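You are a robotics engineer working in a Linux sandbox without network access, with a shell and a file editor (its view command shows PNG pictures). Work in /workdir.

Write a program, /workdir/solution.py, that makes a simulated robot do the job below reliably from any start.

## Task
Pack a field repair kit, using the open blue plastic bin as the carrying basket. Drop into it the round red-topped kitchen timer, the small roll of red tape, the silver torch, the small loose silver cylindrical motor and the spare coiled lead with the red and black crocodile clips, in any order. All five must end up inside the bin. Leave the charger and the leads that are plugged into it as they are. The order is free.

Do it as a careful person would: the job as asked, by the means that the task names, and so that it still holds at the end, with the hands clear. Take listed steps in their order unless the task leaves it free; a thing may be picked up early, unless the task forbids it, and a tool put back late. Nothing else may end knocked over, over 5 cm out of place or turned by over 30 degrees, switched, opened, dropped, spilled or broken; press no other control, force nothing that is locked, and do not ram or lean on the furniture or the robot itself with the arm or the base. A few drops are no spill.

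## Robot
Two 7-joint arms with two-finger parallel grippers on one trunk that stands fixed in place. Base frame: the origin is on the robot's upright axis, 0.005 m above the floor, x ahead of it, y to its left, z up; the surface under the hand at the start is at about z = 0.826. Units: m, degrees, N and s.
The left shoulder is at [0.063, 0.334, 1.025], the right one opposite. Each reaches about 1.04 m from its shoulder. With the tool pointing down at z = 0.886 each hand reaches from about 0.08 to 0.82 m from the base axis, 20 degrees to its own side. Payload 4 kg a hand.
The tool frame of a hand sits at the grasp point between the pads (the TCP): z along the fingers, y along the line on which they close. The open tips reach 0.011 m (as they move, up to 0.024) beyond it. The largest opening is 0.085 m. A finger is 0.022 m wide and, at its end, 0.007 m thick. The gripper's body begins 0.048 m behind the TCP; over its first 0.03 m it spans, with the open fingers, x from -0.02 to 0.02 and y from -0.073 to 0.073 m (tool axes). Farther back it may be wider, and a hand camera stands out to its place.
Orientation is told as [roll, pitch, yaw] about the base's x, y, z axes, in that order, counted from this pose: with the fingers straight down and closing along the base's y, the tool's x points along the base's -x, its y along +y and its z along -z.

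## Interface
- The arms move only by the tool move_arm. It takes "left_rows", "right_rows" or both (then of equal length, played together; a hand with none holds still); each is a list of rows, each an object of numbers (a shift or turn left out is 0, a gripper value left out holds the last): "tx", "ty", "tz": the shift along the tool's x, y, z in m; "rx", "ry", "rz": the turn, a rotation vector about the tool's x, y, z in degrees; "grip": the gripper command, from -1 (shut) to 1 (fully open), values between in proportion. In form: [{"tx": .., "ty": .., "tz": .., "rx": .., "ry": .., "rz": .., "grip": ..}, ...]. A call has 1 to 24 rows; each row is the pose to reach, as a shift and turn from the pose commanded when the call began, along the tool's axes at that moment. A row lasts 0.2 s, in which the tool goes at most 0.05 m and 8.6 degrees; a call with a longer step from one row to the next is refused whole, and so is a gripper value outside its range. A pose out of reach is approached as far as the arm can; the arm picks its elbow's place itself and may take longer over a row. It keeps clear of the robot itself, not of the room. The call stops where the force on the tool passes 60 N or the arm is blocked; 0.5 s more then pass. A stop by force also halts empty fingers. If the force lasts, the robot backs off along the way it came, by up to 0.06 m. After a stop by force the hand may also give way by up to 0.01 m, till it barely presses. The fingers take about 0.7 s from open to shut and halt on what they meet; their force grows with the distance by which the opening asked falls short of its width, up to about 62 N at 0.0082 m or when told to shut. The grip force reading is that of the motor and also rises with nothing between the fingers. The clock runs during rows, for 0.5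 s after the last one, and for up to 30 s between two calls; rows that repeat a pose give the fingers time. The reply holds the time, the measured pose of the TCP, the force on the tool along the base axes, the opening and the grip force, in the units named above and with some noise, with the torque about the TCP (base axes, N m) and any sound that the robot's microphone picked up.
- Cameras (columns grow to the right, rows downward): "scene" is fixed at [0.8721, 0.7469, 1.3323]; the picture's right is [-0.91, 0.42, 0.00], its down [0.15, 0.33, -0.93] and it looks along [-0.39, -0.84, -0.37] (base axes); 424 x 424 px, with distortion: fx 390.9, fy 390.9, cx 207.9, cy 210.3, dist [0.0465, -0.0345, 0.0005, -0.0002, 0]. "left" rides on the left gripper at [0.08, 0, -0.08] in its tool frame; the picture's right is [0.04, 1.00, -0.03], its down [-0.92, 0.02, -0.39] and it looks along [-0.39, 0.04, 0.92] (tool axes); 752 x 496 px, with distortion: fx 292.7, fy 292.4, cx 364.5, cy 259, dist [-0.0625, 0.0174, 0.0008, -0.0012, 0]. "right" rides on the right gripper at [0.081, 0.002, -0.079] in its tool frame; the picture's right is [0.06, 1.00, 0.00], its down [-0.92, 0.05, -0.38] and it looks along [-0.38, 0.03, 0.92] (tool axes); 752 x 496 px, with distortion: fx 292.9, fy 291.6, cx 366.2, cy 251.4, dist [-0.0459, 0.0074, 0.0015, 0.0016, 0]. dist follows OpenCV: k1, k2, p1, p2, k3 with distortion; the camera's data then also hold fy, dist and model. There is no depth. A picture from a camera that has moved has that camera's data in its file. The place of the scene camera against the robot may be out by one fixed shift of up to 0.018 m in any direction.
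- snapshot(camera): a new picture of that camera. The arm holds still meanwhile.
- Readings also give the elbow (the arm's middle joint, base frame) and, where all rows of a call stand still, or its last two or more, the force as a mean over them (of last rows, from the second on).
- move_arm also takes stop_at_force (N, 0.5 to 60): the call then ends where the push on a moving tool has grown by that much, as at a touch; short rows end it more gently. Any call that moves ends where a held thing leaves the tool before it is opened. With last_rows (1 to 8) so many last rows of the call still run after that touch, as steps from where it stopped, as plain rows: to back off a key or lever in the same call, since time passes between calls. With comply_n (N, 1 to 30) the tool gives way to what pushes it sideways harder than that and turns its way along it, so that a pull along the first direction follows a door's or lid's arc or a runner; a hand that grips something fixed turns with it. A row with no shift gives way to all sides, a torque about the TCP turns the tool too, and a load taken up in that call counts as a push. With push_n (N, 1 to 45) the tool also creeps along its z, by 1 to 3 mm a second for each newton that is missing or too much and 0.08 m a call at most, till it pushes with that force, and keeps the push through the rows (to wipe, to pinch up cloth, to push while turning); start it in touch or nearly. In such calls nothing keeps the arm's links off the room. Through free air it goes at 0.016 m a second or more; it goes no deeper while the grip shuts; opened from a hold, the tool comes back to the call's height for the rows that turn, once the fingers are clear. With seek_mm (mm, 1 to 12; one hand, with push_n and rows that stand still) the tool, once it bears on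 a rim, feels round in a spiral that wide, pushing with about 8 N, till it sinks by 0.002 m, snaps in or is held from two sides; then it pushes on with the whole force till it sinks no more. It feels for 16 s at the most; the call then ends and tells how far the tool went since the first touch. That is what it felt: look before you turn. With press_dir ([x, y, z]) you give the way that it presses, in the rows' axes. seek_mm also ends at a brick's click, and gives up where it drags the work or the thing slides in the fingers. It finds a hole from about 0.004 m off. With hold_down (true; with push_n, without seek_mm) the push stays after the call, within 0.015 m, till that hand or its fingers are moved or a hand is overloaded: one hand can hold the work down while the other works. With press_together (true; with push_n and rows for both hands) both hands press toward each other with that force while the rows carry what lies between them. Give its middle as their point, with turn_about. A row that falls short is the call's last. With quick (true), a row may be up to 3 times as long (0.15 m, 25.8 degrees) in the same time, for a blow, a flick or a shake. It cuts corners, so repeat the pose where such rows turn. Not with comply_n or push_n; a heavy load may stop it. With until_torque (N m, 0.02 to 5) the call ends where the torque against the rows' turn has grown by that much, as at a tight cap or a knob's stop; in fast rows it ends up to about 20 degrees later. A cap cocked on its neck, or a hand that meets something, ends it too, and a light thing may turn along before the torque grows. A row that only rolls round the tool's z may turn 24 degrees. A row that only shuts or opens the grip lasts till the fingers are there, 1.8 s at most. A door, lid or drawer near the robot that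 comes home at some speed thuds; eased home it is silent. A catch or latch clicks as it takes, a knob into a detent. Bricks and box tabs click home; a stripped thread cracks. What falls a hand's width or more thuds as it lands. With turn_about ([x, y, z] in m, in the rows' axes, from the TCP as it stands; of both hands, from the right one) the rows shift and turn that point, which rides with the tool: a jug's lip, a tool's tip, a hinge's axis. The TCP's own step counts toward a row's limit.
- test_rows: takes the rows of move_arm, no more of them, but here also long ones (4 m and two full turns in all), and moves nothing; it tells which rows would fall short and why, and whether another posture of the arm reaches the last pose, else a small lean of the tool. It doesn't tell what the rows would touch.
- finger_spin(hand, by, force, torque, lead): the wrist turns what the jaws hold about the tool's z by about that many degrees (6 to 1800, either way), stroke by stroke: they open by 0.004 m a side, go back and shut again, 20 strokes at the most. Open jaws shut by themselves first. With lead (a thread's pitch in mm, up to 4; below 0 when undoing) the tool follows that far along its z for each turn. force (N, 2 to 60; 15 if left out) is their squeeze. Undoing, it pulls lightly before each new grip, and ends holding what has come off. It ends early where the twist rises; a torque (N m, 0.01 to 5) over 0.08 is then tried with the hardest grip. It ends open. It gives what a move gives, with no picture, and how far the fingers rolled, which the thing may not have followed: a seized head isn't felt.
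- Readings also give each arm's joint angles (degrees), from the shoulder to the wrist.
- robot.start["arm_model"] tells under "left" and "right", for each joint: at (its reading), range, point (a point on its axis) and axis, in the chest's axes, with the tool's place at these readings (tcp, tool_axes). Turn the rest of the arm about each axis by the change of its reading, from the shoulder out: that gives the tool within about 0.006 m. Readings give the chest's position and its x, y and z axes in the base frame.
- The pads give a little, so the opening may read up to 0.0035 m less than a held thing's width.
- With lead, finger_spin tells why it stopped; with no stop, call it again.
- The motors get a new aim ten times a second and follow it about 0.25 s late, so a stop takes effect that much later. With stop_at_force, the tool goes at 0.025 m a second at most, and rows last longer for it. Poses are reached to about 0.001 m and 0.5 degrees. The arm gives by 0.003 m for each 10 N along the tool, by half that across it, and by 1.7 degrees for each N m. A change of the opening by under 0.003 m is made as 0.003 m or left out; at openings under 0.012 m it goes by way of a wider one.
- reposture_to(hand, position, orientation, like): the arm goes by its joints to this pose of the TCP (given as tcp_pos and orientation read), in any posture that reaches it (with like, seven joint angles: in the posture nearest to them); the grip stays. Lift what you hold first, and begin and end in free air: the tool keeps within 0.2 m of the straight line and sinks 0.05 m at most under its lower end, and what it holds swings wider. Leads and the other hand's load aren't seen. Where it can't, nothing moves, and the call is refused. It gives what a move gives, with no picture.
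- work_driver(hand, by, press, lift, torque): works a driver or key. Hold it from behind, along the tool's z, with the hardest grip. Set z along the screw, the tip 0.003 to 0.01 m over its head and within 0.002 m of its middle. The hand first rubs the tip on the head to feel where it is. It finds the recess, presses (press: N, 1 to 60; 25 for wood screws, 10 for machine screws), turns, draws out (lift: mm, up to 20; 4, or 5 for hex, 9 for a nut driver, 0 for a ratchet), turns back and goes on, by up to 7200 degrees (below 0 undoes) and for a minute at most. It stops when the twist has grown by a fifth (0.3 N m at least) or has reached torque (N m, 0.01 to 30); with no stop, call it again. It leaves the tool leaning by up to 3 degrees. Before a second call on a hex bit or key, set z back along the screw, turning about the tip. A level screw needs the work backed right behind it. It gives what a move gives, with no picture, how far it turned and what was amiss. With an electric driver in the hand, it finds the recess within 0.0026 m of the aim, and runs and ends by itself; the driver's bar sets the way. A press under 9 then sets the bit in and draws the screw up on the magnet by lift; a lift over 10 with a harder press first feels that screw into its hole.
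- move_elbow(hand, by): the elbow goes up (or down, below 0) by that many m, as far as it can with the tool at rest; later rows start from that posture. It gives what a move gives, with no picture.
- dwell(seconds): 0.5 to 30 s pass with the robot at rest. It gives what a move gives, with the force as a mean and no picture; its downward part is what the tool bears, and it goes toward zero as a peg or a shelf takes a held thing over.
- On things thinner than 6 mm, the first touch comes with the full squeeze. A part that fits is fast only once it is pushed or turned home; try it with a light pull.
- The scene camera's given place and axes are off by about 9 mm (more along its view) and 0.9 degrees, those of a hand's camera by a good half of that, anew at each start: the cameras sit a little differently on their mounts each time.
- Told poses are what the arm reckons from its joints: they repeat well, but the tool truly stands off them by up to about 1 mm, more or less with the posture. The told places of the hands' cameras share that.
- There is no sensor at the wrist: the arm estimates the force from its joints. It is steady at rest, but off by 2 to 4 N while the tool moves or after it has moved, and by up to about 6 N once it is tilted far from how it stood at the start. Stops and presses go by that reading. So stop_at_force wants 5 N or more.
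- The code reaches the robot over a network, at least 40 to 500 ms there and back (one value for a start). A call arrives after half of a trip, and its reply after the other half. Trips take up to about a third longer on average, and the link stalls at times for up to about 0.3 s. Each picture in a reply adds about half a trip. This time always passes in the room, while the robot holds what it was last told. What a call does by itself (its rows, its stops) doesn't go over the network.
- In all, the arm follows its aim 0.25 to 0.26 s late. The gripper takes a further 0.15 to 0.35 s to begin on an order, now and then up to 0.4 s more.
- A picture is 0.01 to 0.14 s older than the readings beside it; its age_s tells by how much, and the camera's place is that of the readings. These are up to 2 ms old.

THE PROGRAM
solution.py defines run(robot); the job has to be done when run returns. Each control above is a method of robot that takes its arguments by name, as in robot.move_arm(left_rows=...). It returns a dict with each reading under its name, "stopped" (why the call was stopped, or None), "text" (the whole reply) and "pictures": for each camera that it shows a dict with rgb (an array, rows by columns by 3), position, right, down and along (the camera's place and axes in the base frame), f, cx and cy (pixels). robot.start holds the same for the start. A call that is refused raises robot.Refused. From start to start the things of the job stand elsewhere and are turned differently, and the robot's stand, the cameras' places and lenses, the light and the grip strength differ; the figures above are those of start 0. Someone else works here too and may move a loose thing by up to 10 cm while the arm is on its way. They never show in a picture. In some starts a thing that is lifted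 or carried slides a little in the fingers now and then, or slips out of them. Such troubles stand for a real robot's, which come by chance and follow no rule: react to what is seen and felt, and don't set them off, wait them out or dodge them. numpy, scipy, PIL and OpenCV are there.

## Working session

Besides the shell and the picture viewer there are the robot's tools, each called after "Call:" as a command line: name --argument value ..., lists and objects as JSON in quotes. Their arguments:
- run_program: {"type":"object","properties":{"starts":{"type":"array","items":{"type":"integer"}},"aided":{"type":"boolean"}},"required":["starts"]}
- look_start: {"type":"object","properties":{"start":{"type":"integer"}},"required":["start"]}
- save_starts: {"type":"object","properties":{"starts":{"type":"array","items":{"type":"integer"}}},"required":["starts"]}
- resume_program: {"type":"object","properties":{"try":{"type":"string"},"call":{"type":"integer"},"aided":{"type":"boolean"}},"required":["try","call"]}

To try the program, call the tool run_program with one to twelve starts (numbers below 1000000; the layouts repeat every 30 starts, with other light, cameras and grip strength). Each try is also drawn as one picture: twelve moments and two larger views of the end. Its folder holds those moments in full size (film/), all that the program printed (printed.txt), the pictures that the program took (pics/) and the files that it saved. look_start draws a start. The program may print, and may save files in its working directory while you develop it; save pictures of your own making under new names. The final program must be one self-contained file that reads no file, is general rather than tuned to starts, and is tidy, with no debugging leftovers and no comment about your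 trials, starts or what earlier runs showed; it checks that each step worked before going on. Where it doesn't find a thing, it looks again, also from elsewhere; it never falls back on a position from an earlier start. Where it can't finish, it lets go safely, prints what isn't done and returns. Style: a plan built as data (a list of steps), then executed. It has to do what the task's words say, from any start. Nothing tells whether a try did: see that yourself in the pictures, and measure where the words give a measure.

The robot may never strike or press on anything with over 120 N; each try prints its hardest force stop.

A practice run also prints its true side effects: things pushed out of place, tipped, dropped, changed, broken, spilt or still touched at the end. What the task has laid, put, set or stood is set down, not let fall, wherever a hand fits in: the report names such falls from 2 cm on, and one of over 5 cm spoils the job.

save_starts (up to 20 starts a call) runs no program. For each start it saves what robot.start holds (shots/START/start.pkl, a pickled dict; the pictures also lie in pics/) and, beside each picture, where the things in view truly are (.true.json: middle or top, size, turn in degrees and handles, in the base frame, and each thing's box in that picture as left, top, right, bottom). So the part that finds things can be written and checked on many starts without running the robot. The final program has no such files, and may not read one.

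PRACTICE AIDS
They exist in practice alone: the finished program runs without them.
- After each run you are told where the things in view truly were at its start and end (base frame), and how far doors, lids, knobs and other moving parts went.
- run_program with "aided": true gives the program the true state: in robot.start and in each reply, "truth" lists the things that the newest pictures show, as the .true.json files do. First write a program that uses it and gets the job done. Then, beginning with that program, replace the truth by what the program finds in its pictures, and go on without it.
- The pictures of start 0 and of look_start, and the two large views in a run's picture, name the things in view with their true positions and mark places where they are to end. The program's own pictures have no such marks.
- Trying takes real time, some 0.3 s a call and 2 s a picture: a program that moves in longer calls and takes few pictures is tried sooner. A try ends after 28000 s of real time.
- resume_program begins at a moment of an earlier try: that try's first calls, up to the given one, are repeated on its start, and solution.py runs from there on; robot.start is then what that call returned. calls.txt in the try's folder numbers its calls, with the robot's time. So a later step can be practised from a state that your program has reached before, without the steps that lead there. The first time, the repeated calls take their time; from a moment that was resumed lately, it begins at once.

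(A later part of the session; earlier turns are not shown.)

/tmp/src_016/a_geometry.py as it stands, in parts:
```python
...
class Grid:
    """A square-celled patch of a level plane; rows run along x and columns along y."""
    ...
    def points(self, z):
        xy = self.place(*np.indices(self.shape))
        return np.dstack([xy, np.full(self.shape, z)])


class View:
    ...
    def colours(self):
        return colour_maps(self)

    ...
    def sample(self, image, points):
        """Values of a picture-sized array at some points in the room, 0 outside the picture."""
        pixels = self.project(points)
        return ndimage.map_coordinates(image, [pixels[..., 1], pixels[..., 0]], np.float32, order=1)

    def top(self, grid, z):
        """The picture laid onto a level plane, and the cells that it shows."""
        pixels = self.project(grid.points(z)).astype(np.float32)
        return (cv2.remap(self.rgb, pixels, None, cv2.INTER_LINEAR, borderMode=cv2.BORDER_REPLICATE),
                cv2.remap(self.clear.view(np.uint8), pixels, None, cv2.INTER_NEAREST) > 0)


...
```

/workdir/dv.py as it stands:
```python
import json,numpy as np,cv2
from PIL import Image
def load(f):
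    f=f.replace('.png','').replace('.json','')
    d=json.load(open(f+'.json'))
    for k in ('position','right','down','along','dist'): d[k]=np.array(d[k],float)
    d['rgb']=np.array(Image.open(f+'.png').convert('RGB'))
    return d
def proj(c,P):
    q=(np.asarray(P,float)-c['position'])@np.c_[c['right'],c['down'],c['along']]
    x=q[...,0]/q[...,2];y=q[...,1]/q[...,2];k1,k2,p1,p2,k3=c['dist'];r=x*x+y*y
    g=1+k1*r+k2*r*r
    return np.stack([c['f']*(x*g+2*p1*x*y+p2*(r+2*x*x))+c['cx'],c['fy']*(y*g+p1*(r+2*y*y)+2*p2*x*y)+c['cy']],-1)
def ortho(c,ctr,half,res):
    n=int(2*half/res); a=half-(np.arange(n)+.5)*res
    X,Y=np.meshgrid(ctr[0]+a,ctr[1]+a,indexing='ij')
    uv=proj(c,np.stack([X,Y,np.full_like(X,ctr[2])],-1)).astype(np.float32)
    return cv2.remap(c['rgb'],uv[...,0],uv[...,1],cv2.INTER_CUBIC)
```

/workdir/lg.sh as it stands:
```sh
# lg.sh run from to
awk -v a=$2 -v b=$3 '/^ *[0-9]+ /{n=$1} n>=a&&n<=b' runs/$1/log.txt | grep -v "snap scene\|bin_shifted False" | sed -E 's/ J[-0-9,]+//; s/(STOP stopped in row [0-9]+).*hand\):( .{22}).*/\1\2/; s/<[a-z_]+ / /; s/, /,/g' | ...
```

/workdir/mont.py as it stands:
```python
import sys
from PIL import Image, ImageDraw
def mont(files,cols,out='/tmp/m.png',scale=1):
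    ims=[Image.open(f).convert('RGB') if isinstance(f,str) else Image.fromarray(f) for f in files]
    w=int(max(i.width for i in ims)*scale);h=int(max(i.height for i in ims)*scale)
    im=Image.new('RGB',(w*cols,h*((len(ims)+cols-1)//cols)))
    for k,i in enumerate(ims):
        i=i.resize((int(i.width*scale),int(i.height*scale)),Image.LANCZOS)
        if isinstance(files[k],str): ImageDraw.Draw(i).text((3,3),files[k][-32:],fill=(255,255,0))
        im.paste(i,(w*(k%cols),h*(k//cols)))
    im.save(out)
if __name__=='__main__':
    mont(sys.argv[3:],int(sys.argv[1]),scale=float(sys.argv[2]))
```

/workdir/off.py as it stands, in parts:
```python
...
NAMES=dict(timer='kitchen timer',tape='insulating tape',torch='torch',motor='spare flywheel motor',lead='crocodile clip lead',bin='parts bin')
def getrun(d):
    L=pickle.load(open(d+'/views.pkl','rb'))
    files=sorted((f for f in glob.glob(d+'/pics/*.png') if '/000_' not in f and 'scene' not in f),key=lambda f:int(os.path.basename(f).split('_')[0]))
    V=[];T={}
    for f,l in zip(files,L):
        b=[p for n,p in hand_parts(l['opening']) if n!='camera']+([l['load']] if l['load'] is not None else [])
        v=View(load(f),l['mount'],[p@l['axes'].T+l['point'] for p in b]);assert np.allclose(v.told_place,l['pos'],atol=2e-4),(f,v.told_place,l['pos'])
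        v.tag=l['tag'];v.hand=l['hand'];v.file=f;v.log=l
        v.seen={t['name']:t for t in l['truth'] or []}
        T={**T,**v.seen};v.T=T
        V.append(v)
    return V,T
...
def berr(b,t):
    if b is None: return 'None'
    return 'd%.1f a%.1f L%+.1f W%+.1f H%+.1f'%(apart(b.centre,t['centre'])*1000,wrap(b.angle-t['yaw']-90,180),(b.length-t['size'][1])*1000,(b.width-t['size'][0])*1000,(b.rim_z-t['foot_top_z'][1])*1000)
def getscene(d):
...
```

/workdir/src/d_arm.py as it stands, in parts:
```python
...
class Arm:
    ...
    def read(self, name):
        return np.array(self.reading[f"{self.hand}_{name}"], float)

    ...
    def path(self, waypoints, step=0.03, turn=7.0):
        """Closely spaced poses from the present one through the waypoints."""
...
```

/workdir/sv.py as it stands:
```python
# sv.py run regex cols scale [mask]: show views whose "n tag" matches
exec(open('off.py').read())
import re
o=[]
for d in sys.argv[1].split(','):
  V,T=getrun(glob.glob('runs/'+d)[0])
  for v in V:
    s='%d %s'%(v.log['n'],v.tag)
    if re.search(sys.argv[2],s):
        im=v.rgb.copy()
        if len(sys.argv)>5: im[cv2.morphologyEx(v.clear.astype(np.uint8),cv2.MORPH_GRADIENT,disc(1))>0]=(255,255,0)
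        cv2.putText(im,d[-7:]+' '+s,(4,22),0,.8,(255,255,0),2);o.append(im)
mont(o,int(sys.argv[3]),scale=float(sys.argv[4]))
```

Call:
run_program --starts '[4,5,6]' --aided true

```text
start 4: the program ran to its end; ended at 1227 s after 483 calls; force stops 0; side effects: none; picture: runs/017_start4/film.png
truly, at the start (base frame, m): crocodile clip lead middle [0.765, -0.183, 0.765], turned -96.0 degrees; parts bin middle [0.359, -0.18, 0.811], turned 175.0 degrees; torch middle [0.434, 0.025, 0.776], turned -115.0 degrees; kitchen timer middle [0.61, -0.052, 0.775], turned -126.0 degrees; insulating tape middle [0.542, -0.449, 0.767], turned 26.0 degrees; spare flywheel motor middle [0.688, -0.282, 0.766], turned 47.0 degrees; timer dial middle [0.61, -0.052, 0.803], turned to 0.0 degrees (shut 0.0, open 355.0); charge current dial middle [0.686, -0.088, 0.788], turned to 50.0 degrees (shut 0.0, open 250.0); yellow pack main plug middle [0.659, 0.069, 0.762], turned 65.0 degrees; yellow pack black wire middle [0.705, 0.039, 0.764]; balance charger middle [0.703, -0.091, 0.772], turned -99.0 degrees; yellow pack red wire middle [0.708, 0.041, 0.764]; yellow pack black balance wire middle [0.714, 0.032, 0.76]; yellow pack yellow balance wire middle [0.715, 0.033, 0.76]; yellow pack white balance wire middle [0.717, 0.033, 0.76]; yellow pack red balance wire middle [0.719, 0.033, 0.76]
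truly, at the end (base frame, m): crocodile clip lead middle [0.415, -0.178, 0.762], turned -48.0 degrees; parts bin middle [0.322, -0.177, 0.811], turned 175.0 degrees; torch middle [0.303, -0.195, 0.78], turned -69.0 degrees; kitchen timer middle [0.347, -0.13, 0.775], turned -141.0 degrees; insulating tape middle [0.355, -0.203, 0.788], turned 126.0 degrees; rev button middle [0.543, -0.645, 0.784], slid to -0.0 (shut 0.0, open 0.001); left flywheel middle [0.595, -0.598, 0.801], turned to 0.0 degrees (shut 0.0, open 360.0); right flywheel middle [0.591, -0.635, 0.801], turned to 0.0 degrees (shut 0.0, open 360.0)
truly, parts that move: timer dial turns from 0 (shut) to 355 (open) degrees: 0 at the start, 0 to 0.1 on the way, 0 at the end; charge current dial turns from 0 (shut) to 250 (open) degrees: 50 at the start, 50 to 50 on the way, 50 at the end; left flywheel turns from 0 (shut) to 360 (open) degrees: 0 at the start, 0 to 0 on the way, 0 at the end; magazine follower slides from 0 (shut) to 62 (open) mm: -0 at the start, -0 to -0 on the way, -0 at the end; upper feed lip turns from 0 (shut) to 10 (open) degrees: -0 at the start, -0 to -0 on the way, -0 at the end; rev button slides from 0 (shut) to 1 (open) mm: -0 at the start, -0 to -0 on the way, -0 at the end; right flywheel turns from 0 (shut) to 360 (open) degrees: 0 at the start, 0 to 0 on the way, 0 at the end; cell button slides from 0 (shut) to 1 (open) mm: -0 at the start, -0 to -0 on the way, -0 at the end
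pack torch - it left the hand and is not in the bin
pack torch - it lay too near the bin
pack torch - the fingers no longer hold it
pack torch - it left the hand and is not in the bin
pack timer - stopped in row 7 (right hand): the held thing left the tool; the commanded pose is now the measured one
pack timer - it left the hand and is not in the bin
pack tape - it left the hand and is not in the bin
pack lead - it left the hand and is not in the bin
pack lead - it lay too near the bin
pack lead - it lay too near the bin
pack lead - it lay too near the bin
pack lead - it lay too near the bin
pack lead - it lay too near the bin
pack lead - it lay too near the bin
pack motor - it left the hand and is not in the bin
pack lead - it lay too near the bin
pack lead - it lay too near the bin
pack lead - it lay too near the bin
Not done, not in the bin: lead.

start 5: the program ran to its end; ended at 837 s after 387 calls; force stops 0; side effects: none; picture: runs/017_start5/film.png
truly, at the start (base frame, m): crocodile clip lead middle [0.832, -0.165, 0.878], turned -94.0 degrees; parts bin middle [0.372, -0.21, 0.932], turned -139.0 degrees; torch middle [0.388, 0.239, 0.892], turned 37.0 degrees; kitchen timer middle [0.63, 0.183, 0.889], turned 33.0 degrees; insulating tape middle [0.555, -0.489, 0.881], turned -37.0 degrees; spare flywheel motor middle [0.623, -0.161, 0.879], turned 56.0 degrees; timer dial middle [0.63, 0.183, 0.922], turned to 0.0 degrees (shut 0.0, open 355.0); dart magazine middle [0.69, -0.377, 0.882], turned -99.0 degrees
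truly, at the end (base frame, m): crocodile clip lead middle [0.374, -0.23, 0.904], turned -132.0 degrees; parts bin middle [0.341, -0.238, 0.932], turned -139.0 degrees; torch middle [0.334, -0.259, 0.893], turned -52.0 degrees; kitchen timer middle [0.344, -0.171, 0.905], turned 131.0 degrees; insulating tape middle [0.397, -0.244, 0.882], turned 117.0 degrees; spare flywheel motor middle [0.259, -0.172, 0.88], turned -34.0 degrees; rev button middle [0.595, -0.705, 0.901], slid to -0.0 (shut 0.0, open 0.002); left flywheel middle [0.653, -0.649, 0.919], turned to 0.0 degrees (shut 0.0, open 360.0); right flywheel middle [0.65, -0.691, 0.919], turned to 0.0 degrees (shut 0.0, open 360.0); black crocodile clip middle [0.395, -0.239, 0.9], turned to -0.0 degrees (shut 0.0, open 16.0); red crocodile clip middle [0.399, -0.231, 0.903], turned to -0.0 degrees (shut 0.0, open 16.0)
truly, parts that move: timer dial turns from 0 (shut) to 355 (open) degrees: 0 at the start, 0 to 0.5 on the way, 0.5 at the end; rev button slides from 0 (shut) to 2 (open) mm: -0 at the start, -0 to -0 on the way, -0 at the end; left flywheel turns from 0 (shut) to 360 (open) degrees: 0 at the start, 0 to 0 on the way, 0 at the end; right flywheel turns from 0 (shut) to 360 (open) degrees: 0 at the start, 0 to 0 on the way, 0 at the end; cell button slides from 0 (shut) to 2 (open) mm: -0 at the start, -0 to -0 on the way, -0 at the end; charger start button slides from 0 (shut) to 2 (open) mm: -0 at the start, -0 to -0 on the way, -0 at the end; charge current dial turns from 0 (shut) to 250 (open) degrees: 50 at the start, 50 to 50 on the way, 50 at the end; upper feed lip turns from 0 (shut) to 10 (open) degrees: -0 at the start, -0 to -0 on the way, -0 at the end
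pack torch - it left the hand and is not in the bin
pack timer - it left the hand and is not in the bin
pack timer - it is no longer seen at its place
pack tape - it left the hand and is not in the bin
pack lead - it left the hand and is not in the bin
pack lead - it is no longer seen at its place
pack lead - the fingers no longer hold it
pack lead - it left the hand and is not in the bin
pack motor - it left the hand and is not in the bin
pack motor - it lay too near the bin
All five things are in the bin.

start 6: the program ran to its end; ended at 663 s after 337 calls; force stops 0; side effects: parts bin was pushed out of place; lead red was pushed out of place; picture: runs/017_start6/film.png
truly, at the start (base frame, m): crocodile clip lead middle [0.824, -0.002, 0.87], turned -87.0 degrees; parts bin middle [0.396, -0.051, 0.925], turned 99.0 degrees; torch middle [0.482, 0.261, 0.884], turned -81.0 degrees; kitchen timer middle [0.594, 0.231, 0.881], turned 7.0 degrees; insulating tape middle [0.642, -0.36, 0.873], turned 38.0 degrees; spare flywheel motor middle [0.58, -0.042, 0.871], turned -8.0 degrees; timer dial middle [0.594, 0.231, 0.913], turned to 0.0 degrees (shut 0.0, open 355.0)
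truly, at the end (base frame, m): crocodile clip lead middle [0.452, 0.061, 0.871], turned 127.0 degrees; parts bin middle [0.368, 0.062, 0.925], turned 98.0 degrees; torch middle [0.344, 0.084, 0.889], turned 11.0 degrees; insulating tape middle [0.302, 0.075, 0.909], turned -48.0 degrees; spare flywheel motor middle [0.342, 0.114, 0.872], turned 6.0 degrees; marker pen middle [0.57, 0.457, 0.872], turned -75.0 degrees; rev button middle [0.651, -0.561, 0.892], slid to -0.0 (shut 0.0, open 0.002); right flywheel middle [0.703, -0.542, 0.91], turned to 0.0 degrees (shut 0.0, open 360.0); left flywheel middle [0.702, -0.499, 0.91], turned to 0.0 degrees (shut 0.0, open 360.0)
truly, parts that move: timer dial turns from 0 (shut) to 355 (open) degrees: 0 at the start, 0 to 0 on the way, 0 at the end; rev button slides from 0 (shut) to 2 (open) mm: -0 at the start, -0 to -0 on the way, -0 at the end; right flywheel turns from 0 (shut) to 360 (open) degrees: 0 at the start, 0 to 0 on the way, 0 at the end; left flywheel turns from 0 (shut) to 360 (open) degrees: 0 at the start, 0 to 0 on the way, 0 at the end; charger start button slides from 0 (shut) to 2 (open) mm: -0 at the start, -0 to -0 on the way, -0 at the end; cell button slides from 0 (shut) to 2 (open) mm: -0 at the start, -0 to -0 on the way, -0 at the end; charge current dial turns from 0 (shut) to 250 (open) degrees: 50 at the start, 50 to 50 on the way, 50 at the end; magazine follower slides from 0 (shut) to 70 (open) mm: -0 at the start, -0 to -0 on the way, -0 at the end
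pack torch - it left the hand and is not in the bin
pack torch - it lay too near the bin
pack timer - it left the hand and is not in the bin
pack tape - it left the hand and is not in the bin
pack lead - it left the hand and is not in the bin
pack motor - it left the hand and is not in the bin
All five things are in the bin.
```

```bash
cd /workdir; python ev.py 017; grep -n "parts bin\|INJECT\|STOP\|make_room" runs/017_start6/log.txt | cut -c1-200; echo; grep -n "parts bin\|INJECT\|STOP\|BLOCKED" runs/017_start5/log.txt | cut -c1-200
```

```text
017_start4 to z24 t36 ti z19 t0 ta z32 t90 le OUT z6 t0 mo z13 t90 | dz 0.3,2.0 | J [164  86 141 133  63  96 137] stops 2 shift 0 sweeps 2
017_start5 to z25 t72 ti z37 t90 ta z14 t0 le z36 t9 mo z12 t180 | dz 0.0,-1.1 | J [147  63 152 125  47 105 125] stops 1 shift 0 sweeps 2
     timer False 0.87 0.07 seen 1.00 bench 0.93
     lead False 0.76 0.63 seen 0.71 bench 0.19
017_start6 to z30 t0 ti z23 t0 ta z50 t3 le z12 t0 mo z13 t0 | dz -0.1,0.9 | J [ 71  67  68 125  67 104 144] stops 0 shift 0 sweeps 2
86:    # INJECT wall torch
108: 75 move left torch:make_room<pick<pack J0,-3,39,86,-3,82,20 t173 p[0.36, 0.561, 1.18] o0.0296 g0 F[1.3, 0.1, -0.5] 
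109: 76 move right torch:park<travel<make_room J-30,-1,11,85,-5,82,22 t177 p[0.36, -0.56, 1.182] o0.0851 g0 F[-0.3, 1.5, -0.2] 
110: 77 move left torch:travel<make_room<pick J38,19,-6,84,2,76,-53 t182 p[0.383, 0.024, 1.037] o0.0296 g0 F[2.4, -1.6, 0.0] 
111: 78 move left torch:travel<make_room<pick J38,21,-6,90,2,68,-53 t185 p[0.384, 0.026, 0.987] o0.0296 g0 F[-0.1, 0.7, -1.1] 
112: 79 snap scene torch:look_from_afar<bin_in_place<make_room
114: 80 move left torch:make_room<pick<pack J38,21,-6,91,2,66,-54 t187 p[0.384, 0.026, 0.988] o0.0033 g92 F[2.1, 0.2, -0.5] 
115: 81 move left torch:make_room<pick<pack J34,17,-6,96,1,65,-50 t190 p[0.378, 0.064, 0.988] o0.0033 g92 F[1.9, -1.3, 1.6] 
116:        ~ parts bin [0.389, -0.013, 0.925] yaw98.0 tilt0
117: 82 move left torch:free_hand<make_room<pick J35,18,-6,95,2,66,-50 t192 p[0.378, 0.065, 0.987] o0.0159 g0 F[1.0, -0.4, 1.4] 
118: 83 move left torch:free_hand<make_room<pick J35,15,-6,89,2,75,-50 t194 p[0.378, 0.064, 1.039] o0.0159 g0 F[-0.1, 0.4, -1.2] 
119:        ~ parts bin [0.368, 0.062, 0.925] yaw98.0 tilt0
120: 84 move left torch:free_hand<make_room<pick J35,16,-6,89,2,75,-50 t196 p[0.378, 0.064, 1.039] o0.0851 g0 F[-0.1, 0.4, -1.1] 
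198:    # INJECT wall timer
279:    # INJECT wall tape
359:    # INJECT wall lead
447:    # INJECT wall motor

86:    # INJECT wall torch
168:    # INJECT wall timer
256:    # plan_grasp left ([0.554, -0.484, 0.895] h-66 t55 l-6) w0.070 o0.085 c60.7 BLOCKED
261:    # plan_grasp left ([0.553, -0.483, 0.891] h-72 t55 l0) w0.069 o0.085 c58.1 BLOCKED
279:    # INJECT wall tape
362:    # INJECT wall lead
422:242 move right lead:travel<deliver<_deliver2 J37,14,3,97,30,72,-105 t530 p[0.464, -0.236, 1.044] o0.0000 g16 F[0.5, -2.8, 0.2] STOP stopped in row 9 (right hand): the held thing left the tool; the
434:    # plan_grasp left ([0.457, -0.246, 0.892] h-81 t10 l0) w0.037 o0.059 c100.4 BLOCKED
435:    # plan_grasp right ([0.458, -0.25, 0.892] h99 t10 l0) w0.037 o0.059 c100.8 BLOCKED
516:    # INJECT wall motor
537:    # plan_grasp left ([0.467, -0.166, 0.898] h-109 t10 l0) w0.020 o0.042 c100.6 BLOCKED
538:    # plan_grasp right ([0.466, -0.171, 0.898] h71 t10 l0) w0.020 o0.042 c100.5 BLOCKED
539:    # plan_grasp left ([0.467, -0.166, 0.898] h-109 t10 l0) w0.020 o0.042 c100.6 BLOCKED
551:        ~ parts bin [0.341, -0.238, 0.932] yaw-139.0 tilt0
```

View /workdir/runs/017_start6/film.png

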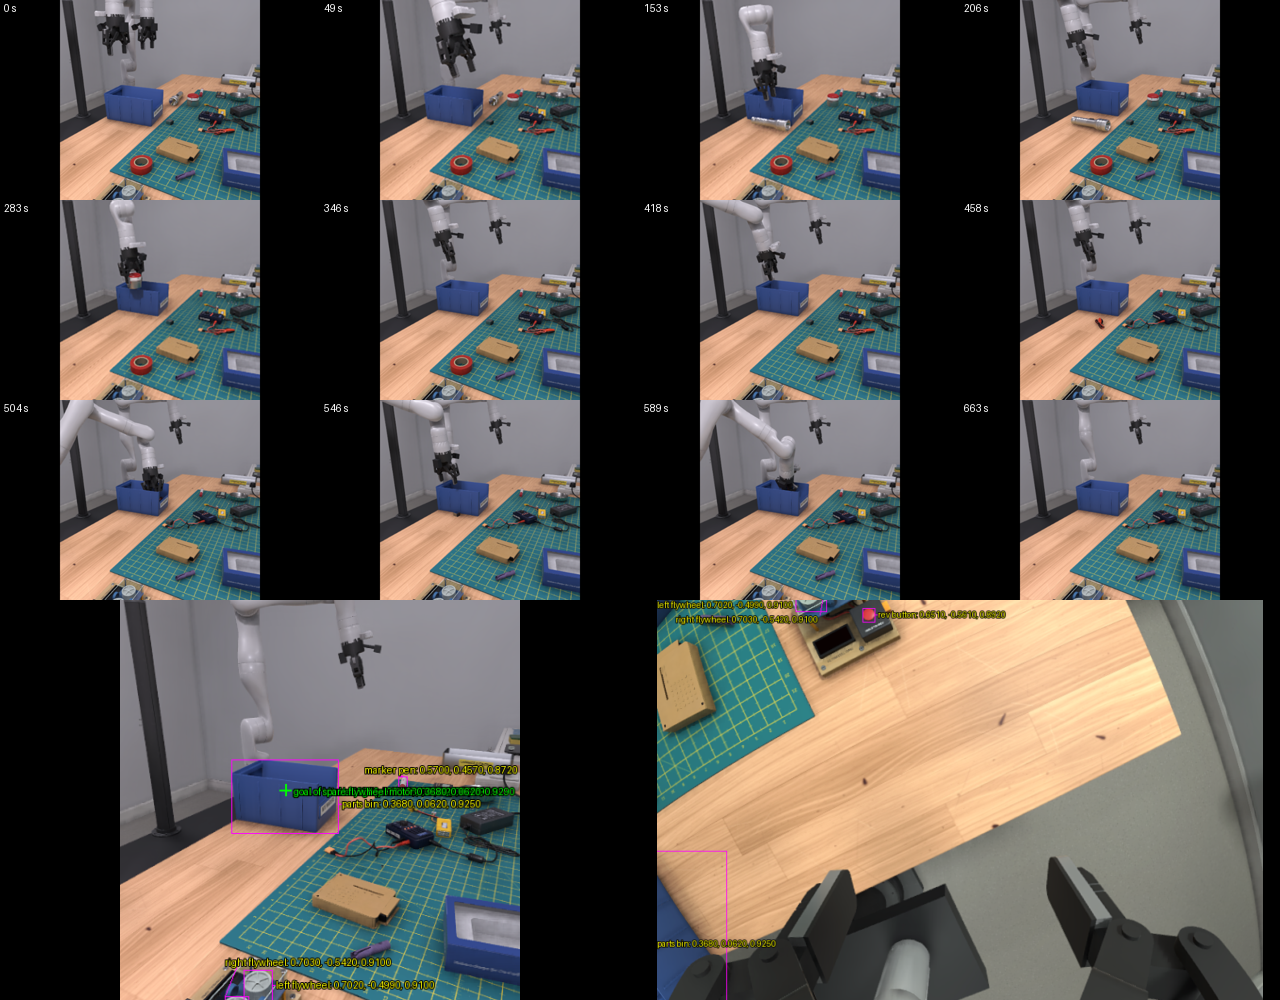

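```bash
cd /workdir; sh lg.sh 017_start6 196 222; python sv.py 017_start6 "^(20[0-9]|21[0-9]|22[0-4]) " 2 0.9; sed -n 78,86p runs/017_start6/calls.txt | cut -c1-200
```

```text
196 move right tape:free_hand<let_go t417 p[0.302,0.069,1.041] o0.0829 g0 F[1.0,0.7,-0.7] 
197 move right tape:free_hand<let_go t418 p[0.302,0.069,1.041] o0.0829 g0 F[0.9,0.6,-0.8] 
199 move right tape:travel<look_at t421 p[0.331,0.017,1.127] o0.0829 g0 F[0.8,0.7,-0.2] 
200 snap right tape:look_at<measure_bin<confirm
    # find_bin ([0.368,0.063,0.862] a7.7 0.245 0.159 0.128)
    # find_contents 3448
201 move right lead:free_hand t423 p[0.331,0.017,1.127] o0.0829 g0 F[0.8,0.7,-0.2] 
202 move right lead:free_hand t424 p[0.331,0.017,1.127] o0.0829 g0 F[0.8,0.6,-0.2] 
    # plan_grasp left ([0.829,0.018,0.886] h32 t45 l-6) w0.041 o0.053 c24.8 
    # plan_grasp right ([0.834,0.017,0.885] h52 t35 l0) w0.039 o0.061 c2.8 
204 move right lead:travel<look_at t429 p[0.747,-0.033,1.016] o0.0829 g0 F[0.8,1.5,1.6] 
205 snap right lead:look_at<examine<search
    # sightings lead ([0.824,-0.002] a51 s1.04 f0.82) ([0.819,-0.002] a51 s1.02 f0.65) ([0.881,0.128] a166 s0.86 f0.43)
    # plan_grasp left ([0.831,0.017,0.886] h31 t45 l-6) w0.040 o0.052 c23.4 
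    # plan_grasp right ([0.835,0.016,0.885] h51 t35 l0) w0.038 o0.060 c2.8 
    # plan_grasp right ([0.835,0.016,0.885] h51 t35 l0) w0.038 o0.060 c2.8 
206 move right lead:approach<pick t433 p[0.747,-0.033,1.016] o0.0599 g0 F[0.8,1.4,1.5] 
207 move right lead:travel<approach t435 p[0.836,0.015,0.926] o0.0599 g0 F[0.2,1.7,-0.6] 
208 move right lead:travel<approach t437 p[0.835,0.016,0.917] o0.0599 g0 F[1.1,2.5,0.9] 
209 snap right lead:check_place<approach<pick
    # still_there True 0.82 0.88 seen 0.70 bench 0.05
210 move right lead:approach<pick t439 p[0.836,0.016,0.885] o0.0599 g0 F[0.1,1.4,0.8] 
211 snap right lead:check_place<approach<pick
    # still_there True 0.82 0.88 seen 0.60 bench 0.05
212 move right lead:pick t441 p[0.836,0.015,0.888] o0.0377 g90 F[-0.2,0.3,2.4] 
213 move right lead:pick t443 p[0.836,0.015,0.91] o0.0377 g90 F[1.5,2.5,-0.4] 
        ~ crocodile clip lead [0.823,-0.001,0.892] yaw-88.0 tilt1
214 move right lead:travel<_deliver2 t448 p[0.388,-0.044,1.04] o0.0377 g90 F[2.5,3.7,2.3] 
        ~ crocodile clip lead [0.368,-0.048,1.023] yaw-130.0 tilt1
215 move right lead:travel<_deliver2 t450 p[0.388,-0.04,1.018] o0.0377 g90 F[1.0,2.6,3.4] 
        ~ crocodile clip lead [0.367,-0.044,1.0] yaw-130.0 tilt1
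    # INJECT wall lead
216 move right lead:free_hand<let_go<_deliver2 t451 p[0.388,-0.04,1.018] o0.0503 g0 F[1.2,3.1,3.2] 
        ~ crocodile clip lead [0.464,-0.109,0.867] yaw-1.0 tilt0
217 move right lead:free_hand<let_go<_deliver2 t453 p[0.388,-0.04,1.038] o0.0503 g0 F[1.3,2.3,1.7] 
218 move right lead:free_hand<let_go<_deliver2 t455 p[0.388,-0.04,1.038] o0.0851 g0 F[1.3,2.2,1.7] 
220 move right lead:travel<look_at t458 p[0.332,0.017,1.127] o0.0851 g0 F[0.2,0.8,-0.8] 
221 snap right lead:look_at<measure_bin<confirm
    # find_bin ([0.368,0.062,0.862] a7.8 0.245 0.159 0.128)
    # find_contents 3443
    # plan_grasp left ([0.344,-0.074,0.886] h61 t30 l0) w0.022 o0.044 c10.9 
    # plan_grasp right ([0.344,-0.074,0.886] h61 t30 l0) w0.022 o0.044 c10.1 
78 184.8 s move_arm
79 184.8 s snapshot
80 187.0 s move_arm
81 190.0 s move_arm
82 191.6 s move_arm
83 193.5 s move_arm
84 195.7 s move_arm
85 195.8 s snapshot
86 200.6 s move_arm
```

View /tmp/m.png

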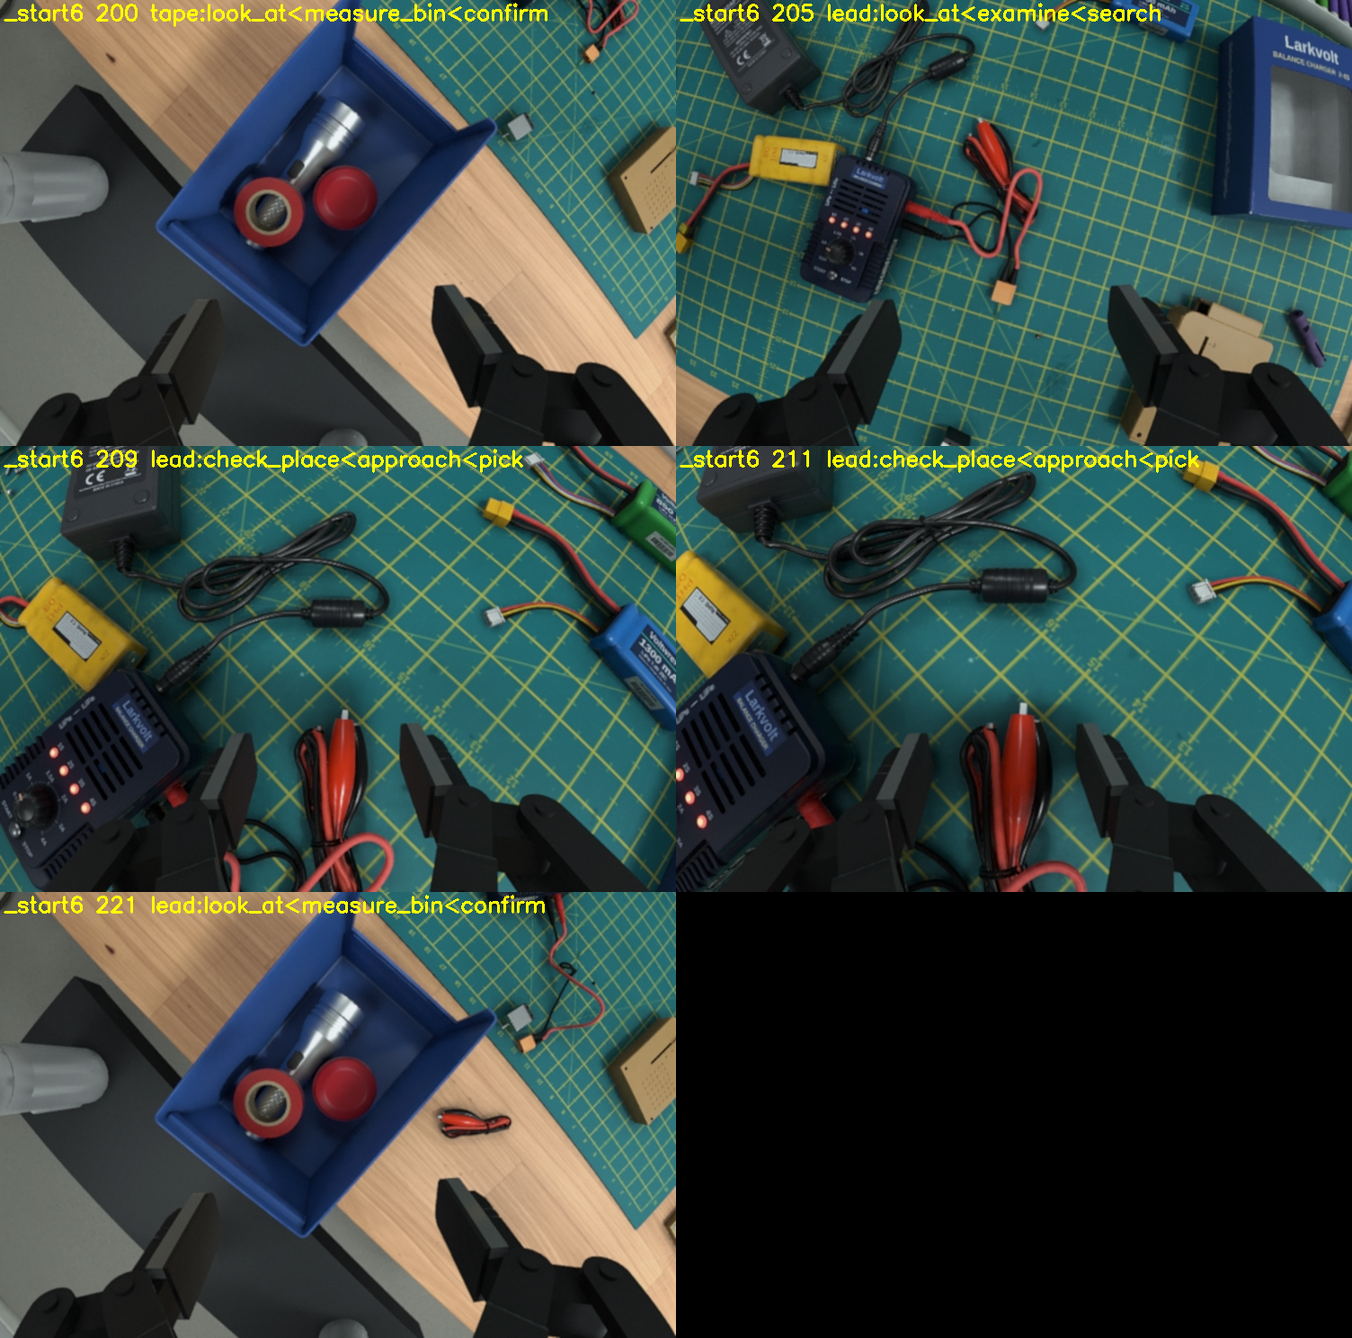

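```bash
cd /workdir; cat > t19.py <<'EOF'
exec(open('off.py').read())
best={}
for d in sorted(glob.glob('runs/0*')):
    s=int(d.split('start')[1])
    if os.path.exists(d+'/views.pkl') and d[5:8]>='005' and d[5:8] not in('009','010','013','016','017') or d.endswith(('t35','t36')): best[s]=d
o=[]
for s in sorted(best):
    try: V,T=getrun(best[s])
    except Exception as e: print(s,e);continue
    v=next((v for v in V[20:] if v.tag.startswith('lead') or v.tag==NAMES['lead']),None)
    if v is None: print('none',s);continue
    t=v.T[NAMES['lead']];g=Grid(np.array(t['centre']),(.13,.13),.0008)
    im=np.ascontiguousarray(v.top(g,t['centre'][2])[0][::-1,::-1]);cv2.putText(im,best[s][5:],(4,16),0,.55,(255,255,0),2);o.append(im)
mont(o,5,scale=1)
EOF
python t19.py
```

```text
(no output)
```

View /tmp/m.png

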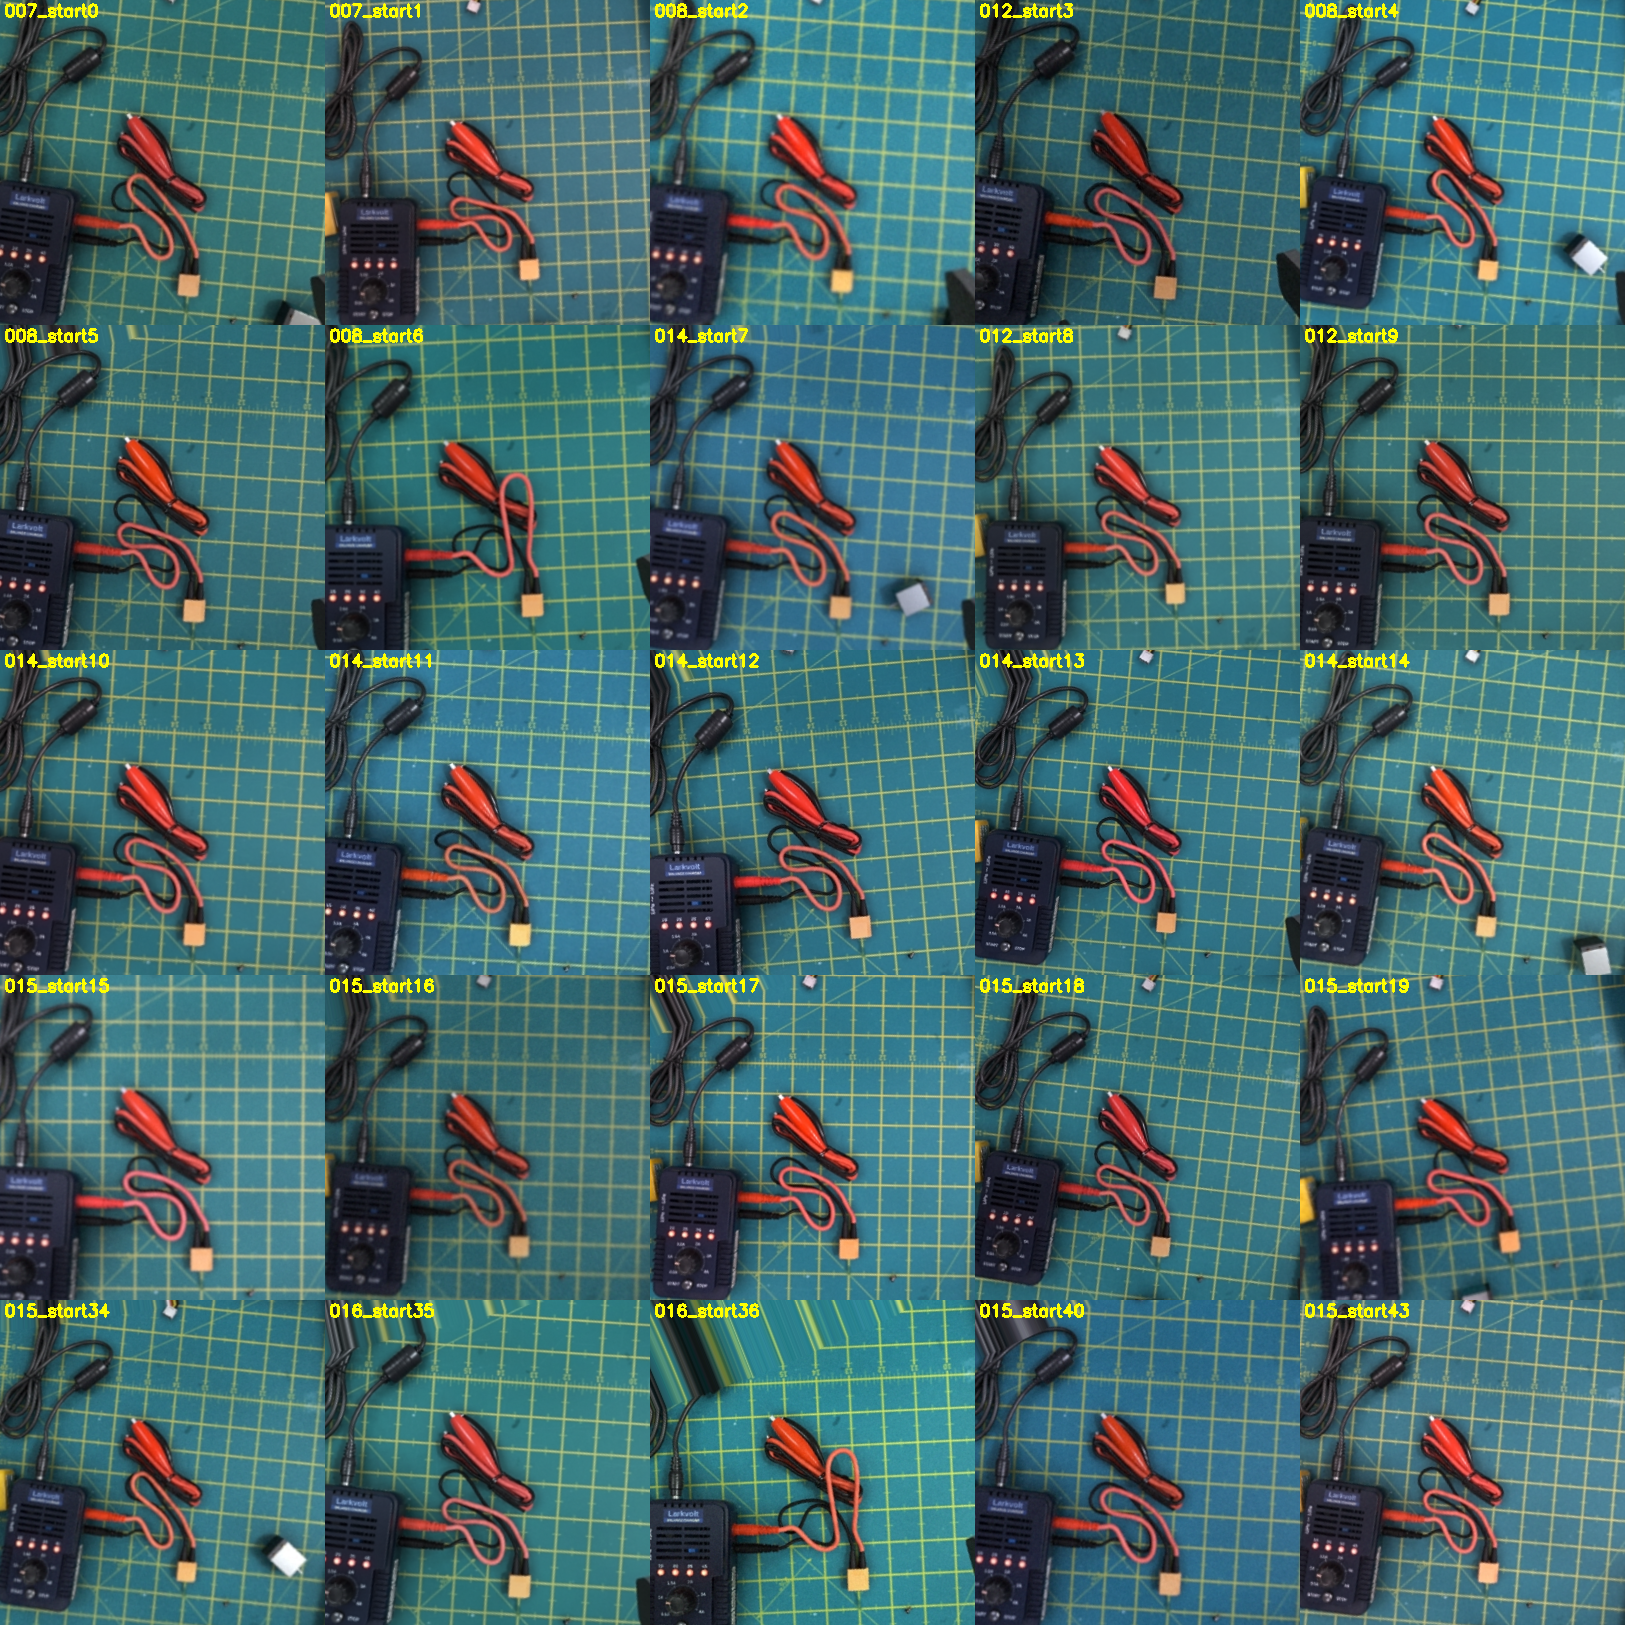

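```bash
cd /workdir; cat > t20.py <<'EOF'
exec(open('off.py').read())
o=[]
for d in ['runs/017_start6','runs/016_start36','runs/016_start35','runs/015_start19','runs/014_start11','runs/015_start34','runs/014_start12','runs/012_start3']:
    V,T=getrun(d);T=V[19].T;t=T[NAMES['lead']];z0=t['foot_top_z'][0]
    W=V[:20]+[v for v in V[20:] if v.tag.startswith('lead')][:1]
    g=Grid(np.array(t['centre'])-[.04,0,0],(.1,.1),.001)
    hs=np.arange(0,.08,.002);S=[]
    for h in hs:
        P=g.points(z0+h);r=sum(v.sample(v.colours['red']*v.clear,P) for v in W)/255;n=sum(v.sample(v.clear,P) for v in W);S.append(r/(n+.01))
    S=np.array(S);h=hs[S.argmax(0)];m=S.max(0)>.55
    im=cv2.applyColorMap((h/.06*255).clip(0,255).astype(np.uint8),cv2.COLORMAP_JET)[...,::-1]*m[...,None]
    im=cv2.resize(np.ascontiguousarray(im[::-1,::-1]).astype(np.uint8),None,fx=2,fy=2,interpolation=0);cv2.putText(im,d[5:]+' %.3f'%np.percentile(h[m],98),(4,16),0,.55,(255,255,0),2);o.append(im)
mont(o,4,scale=.9)
EOF
python t20.py
```

```text
(no output)
```

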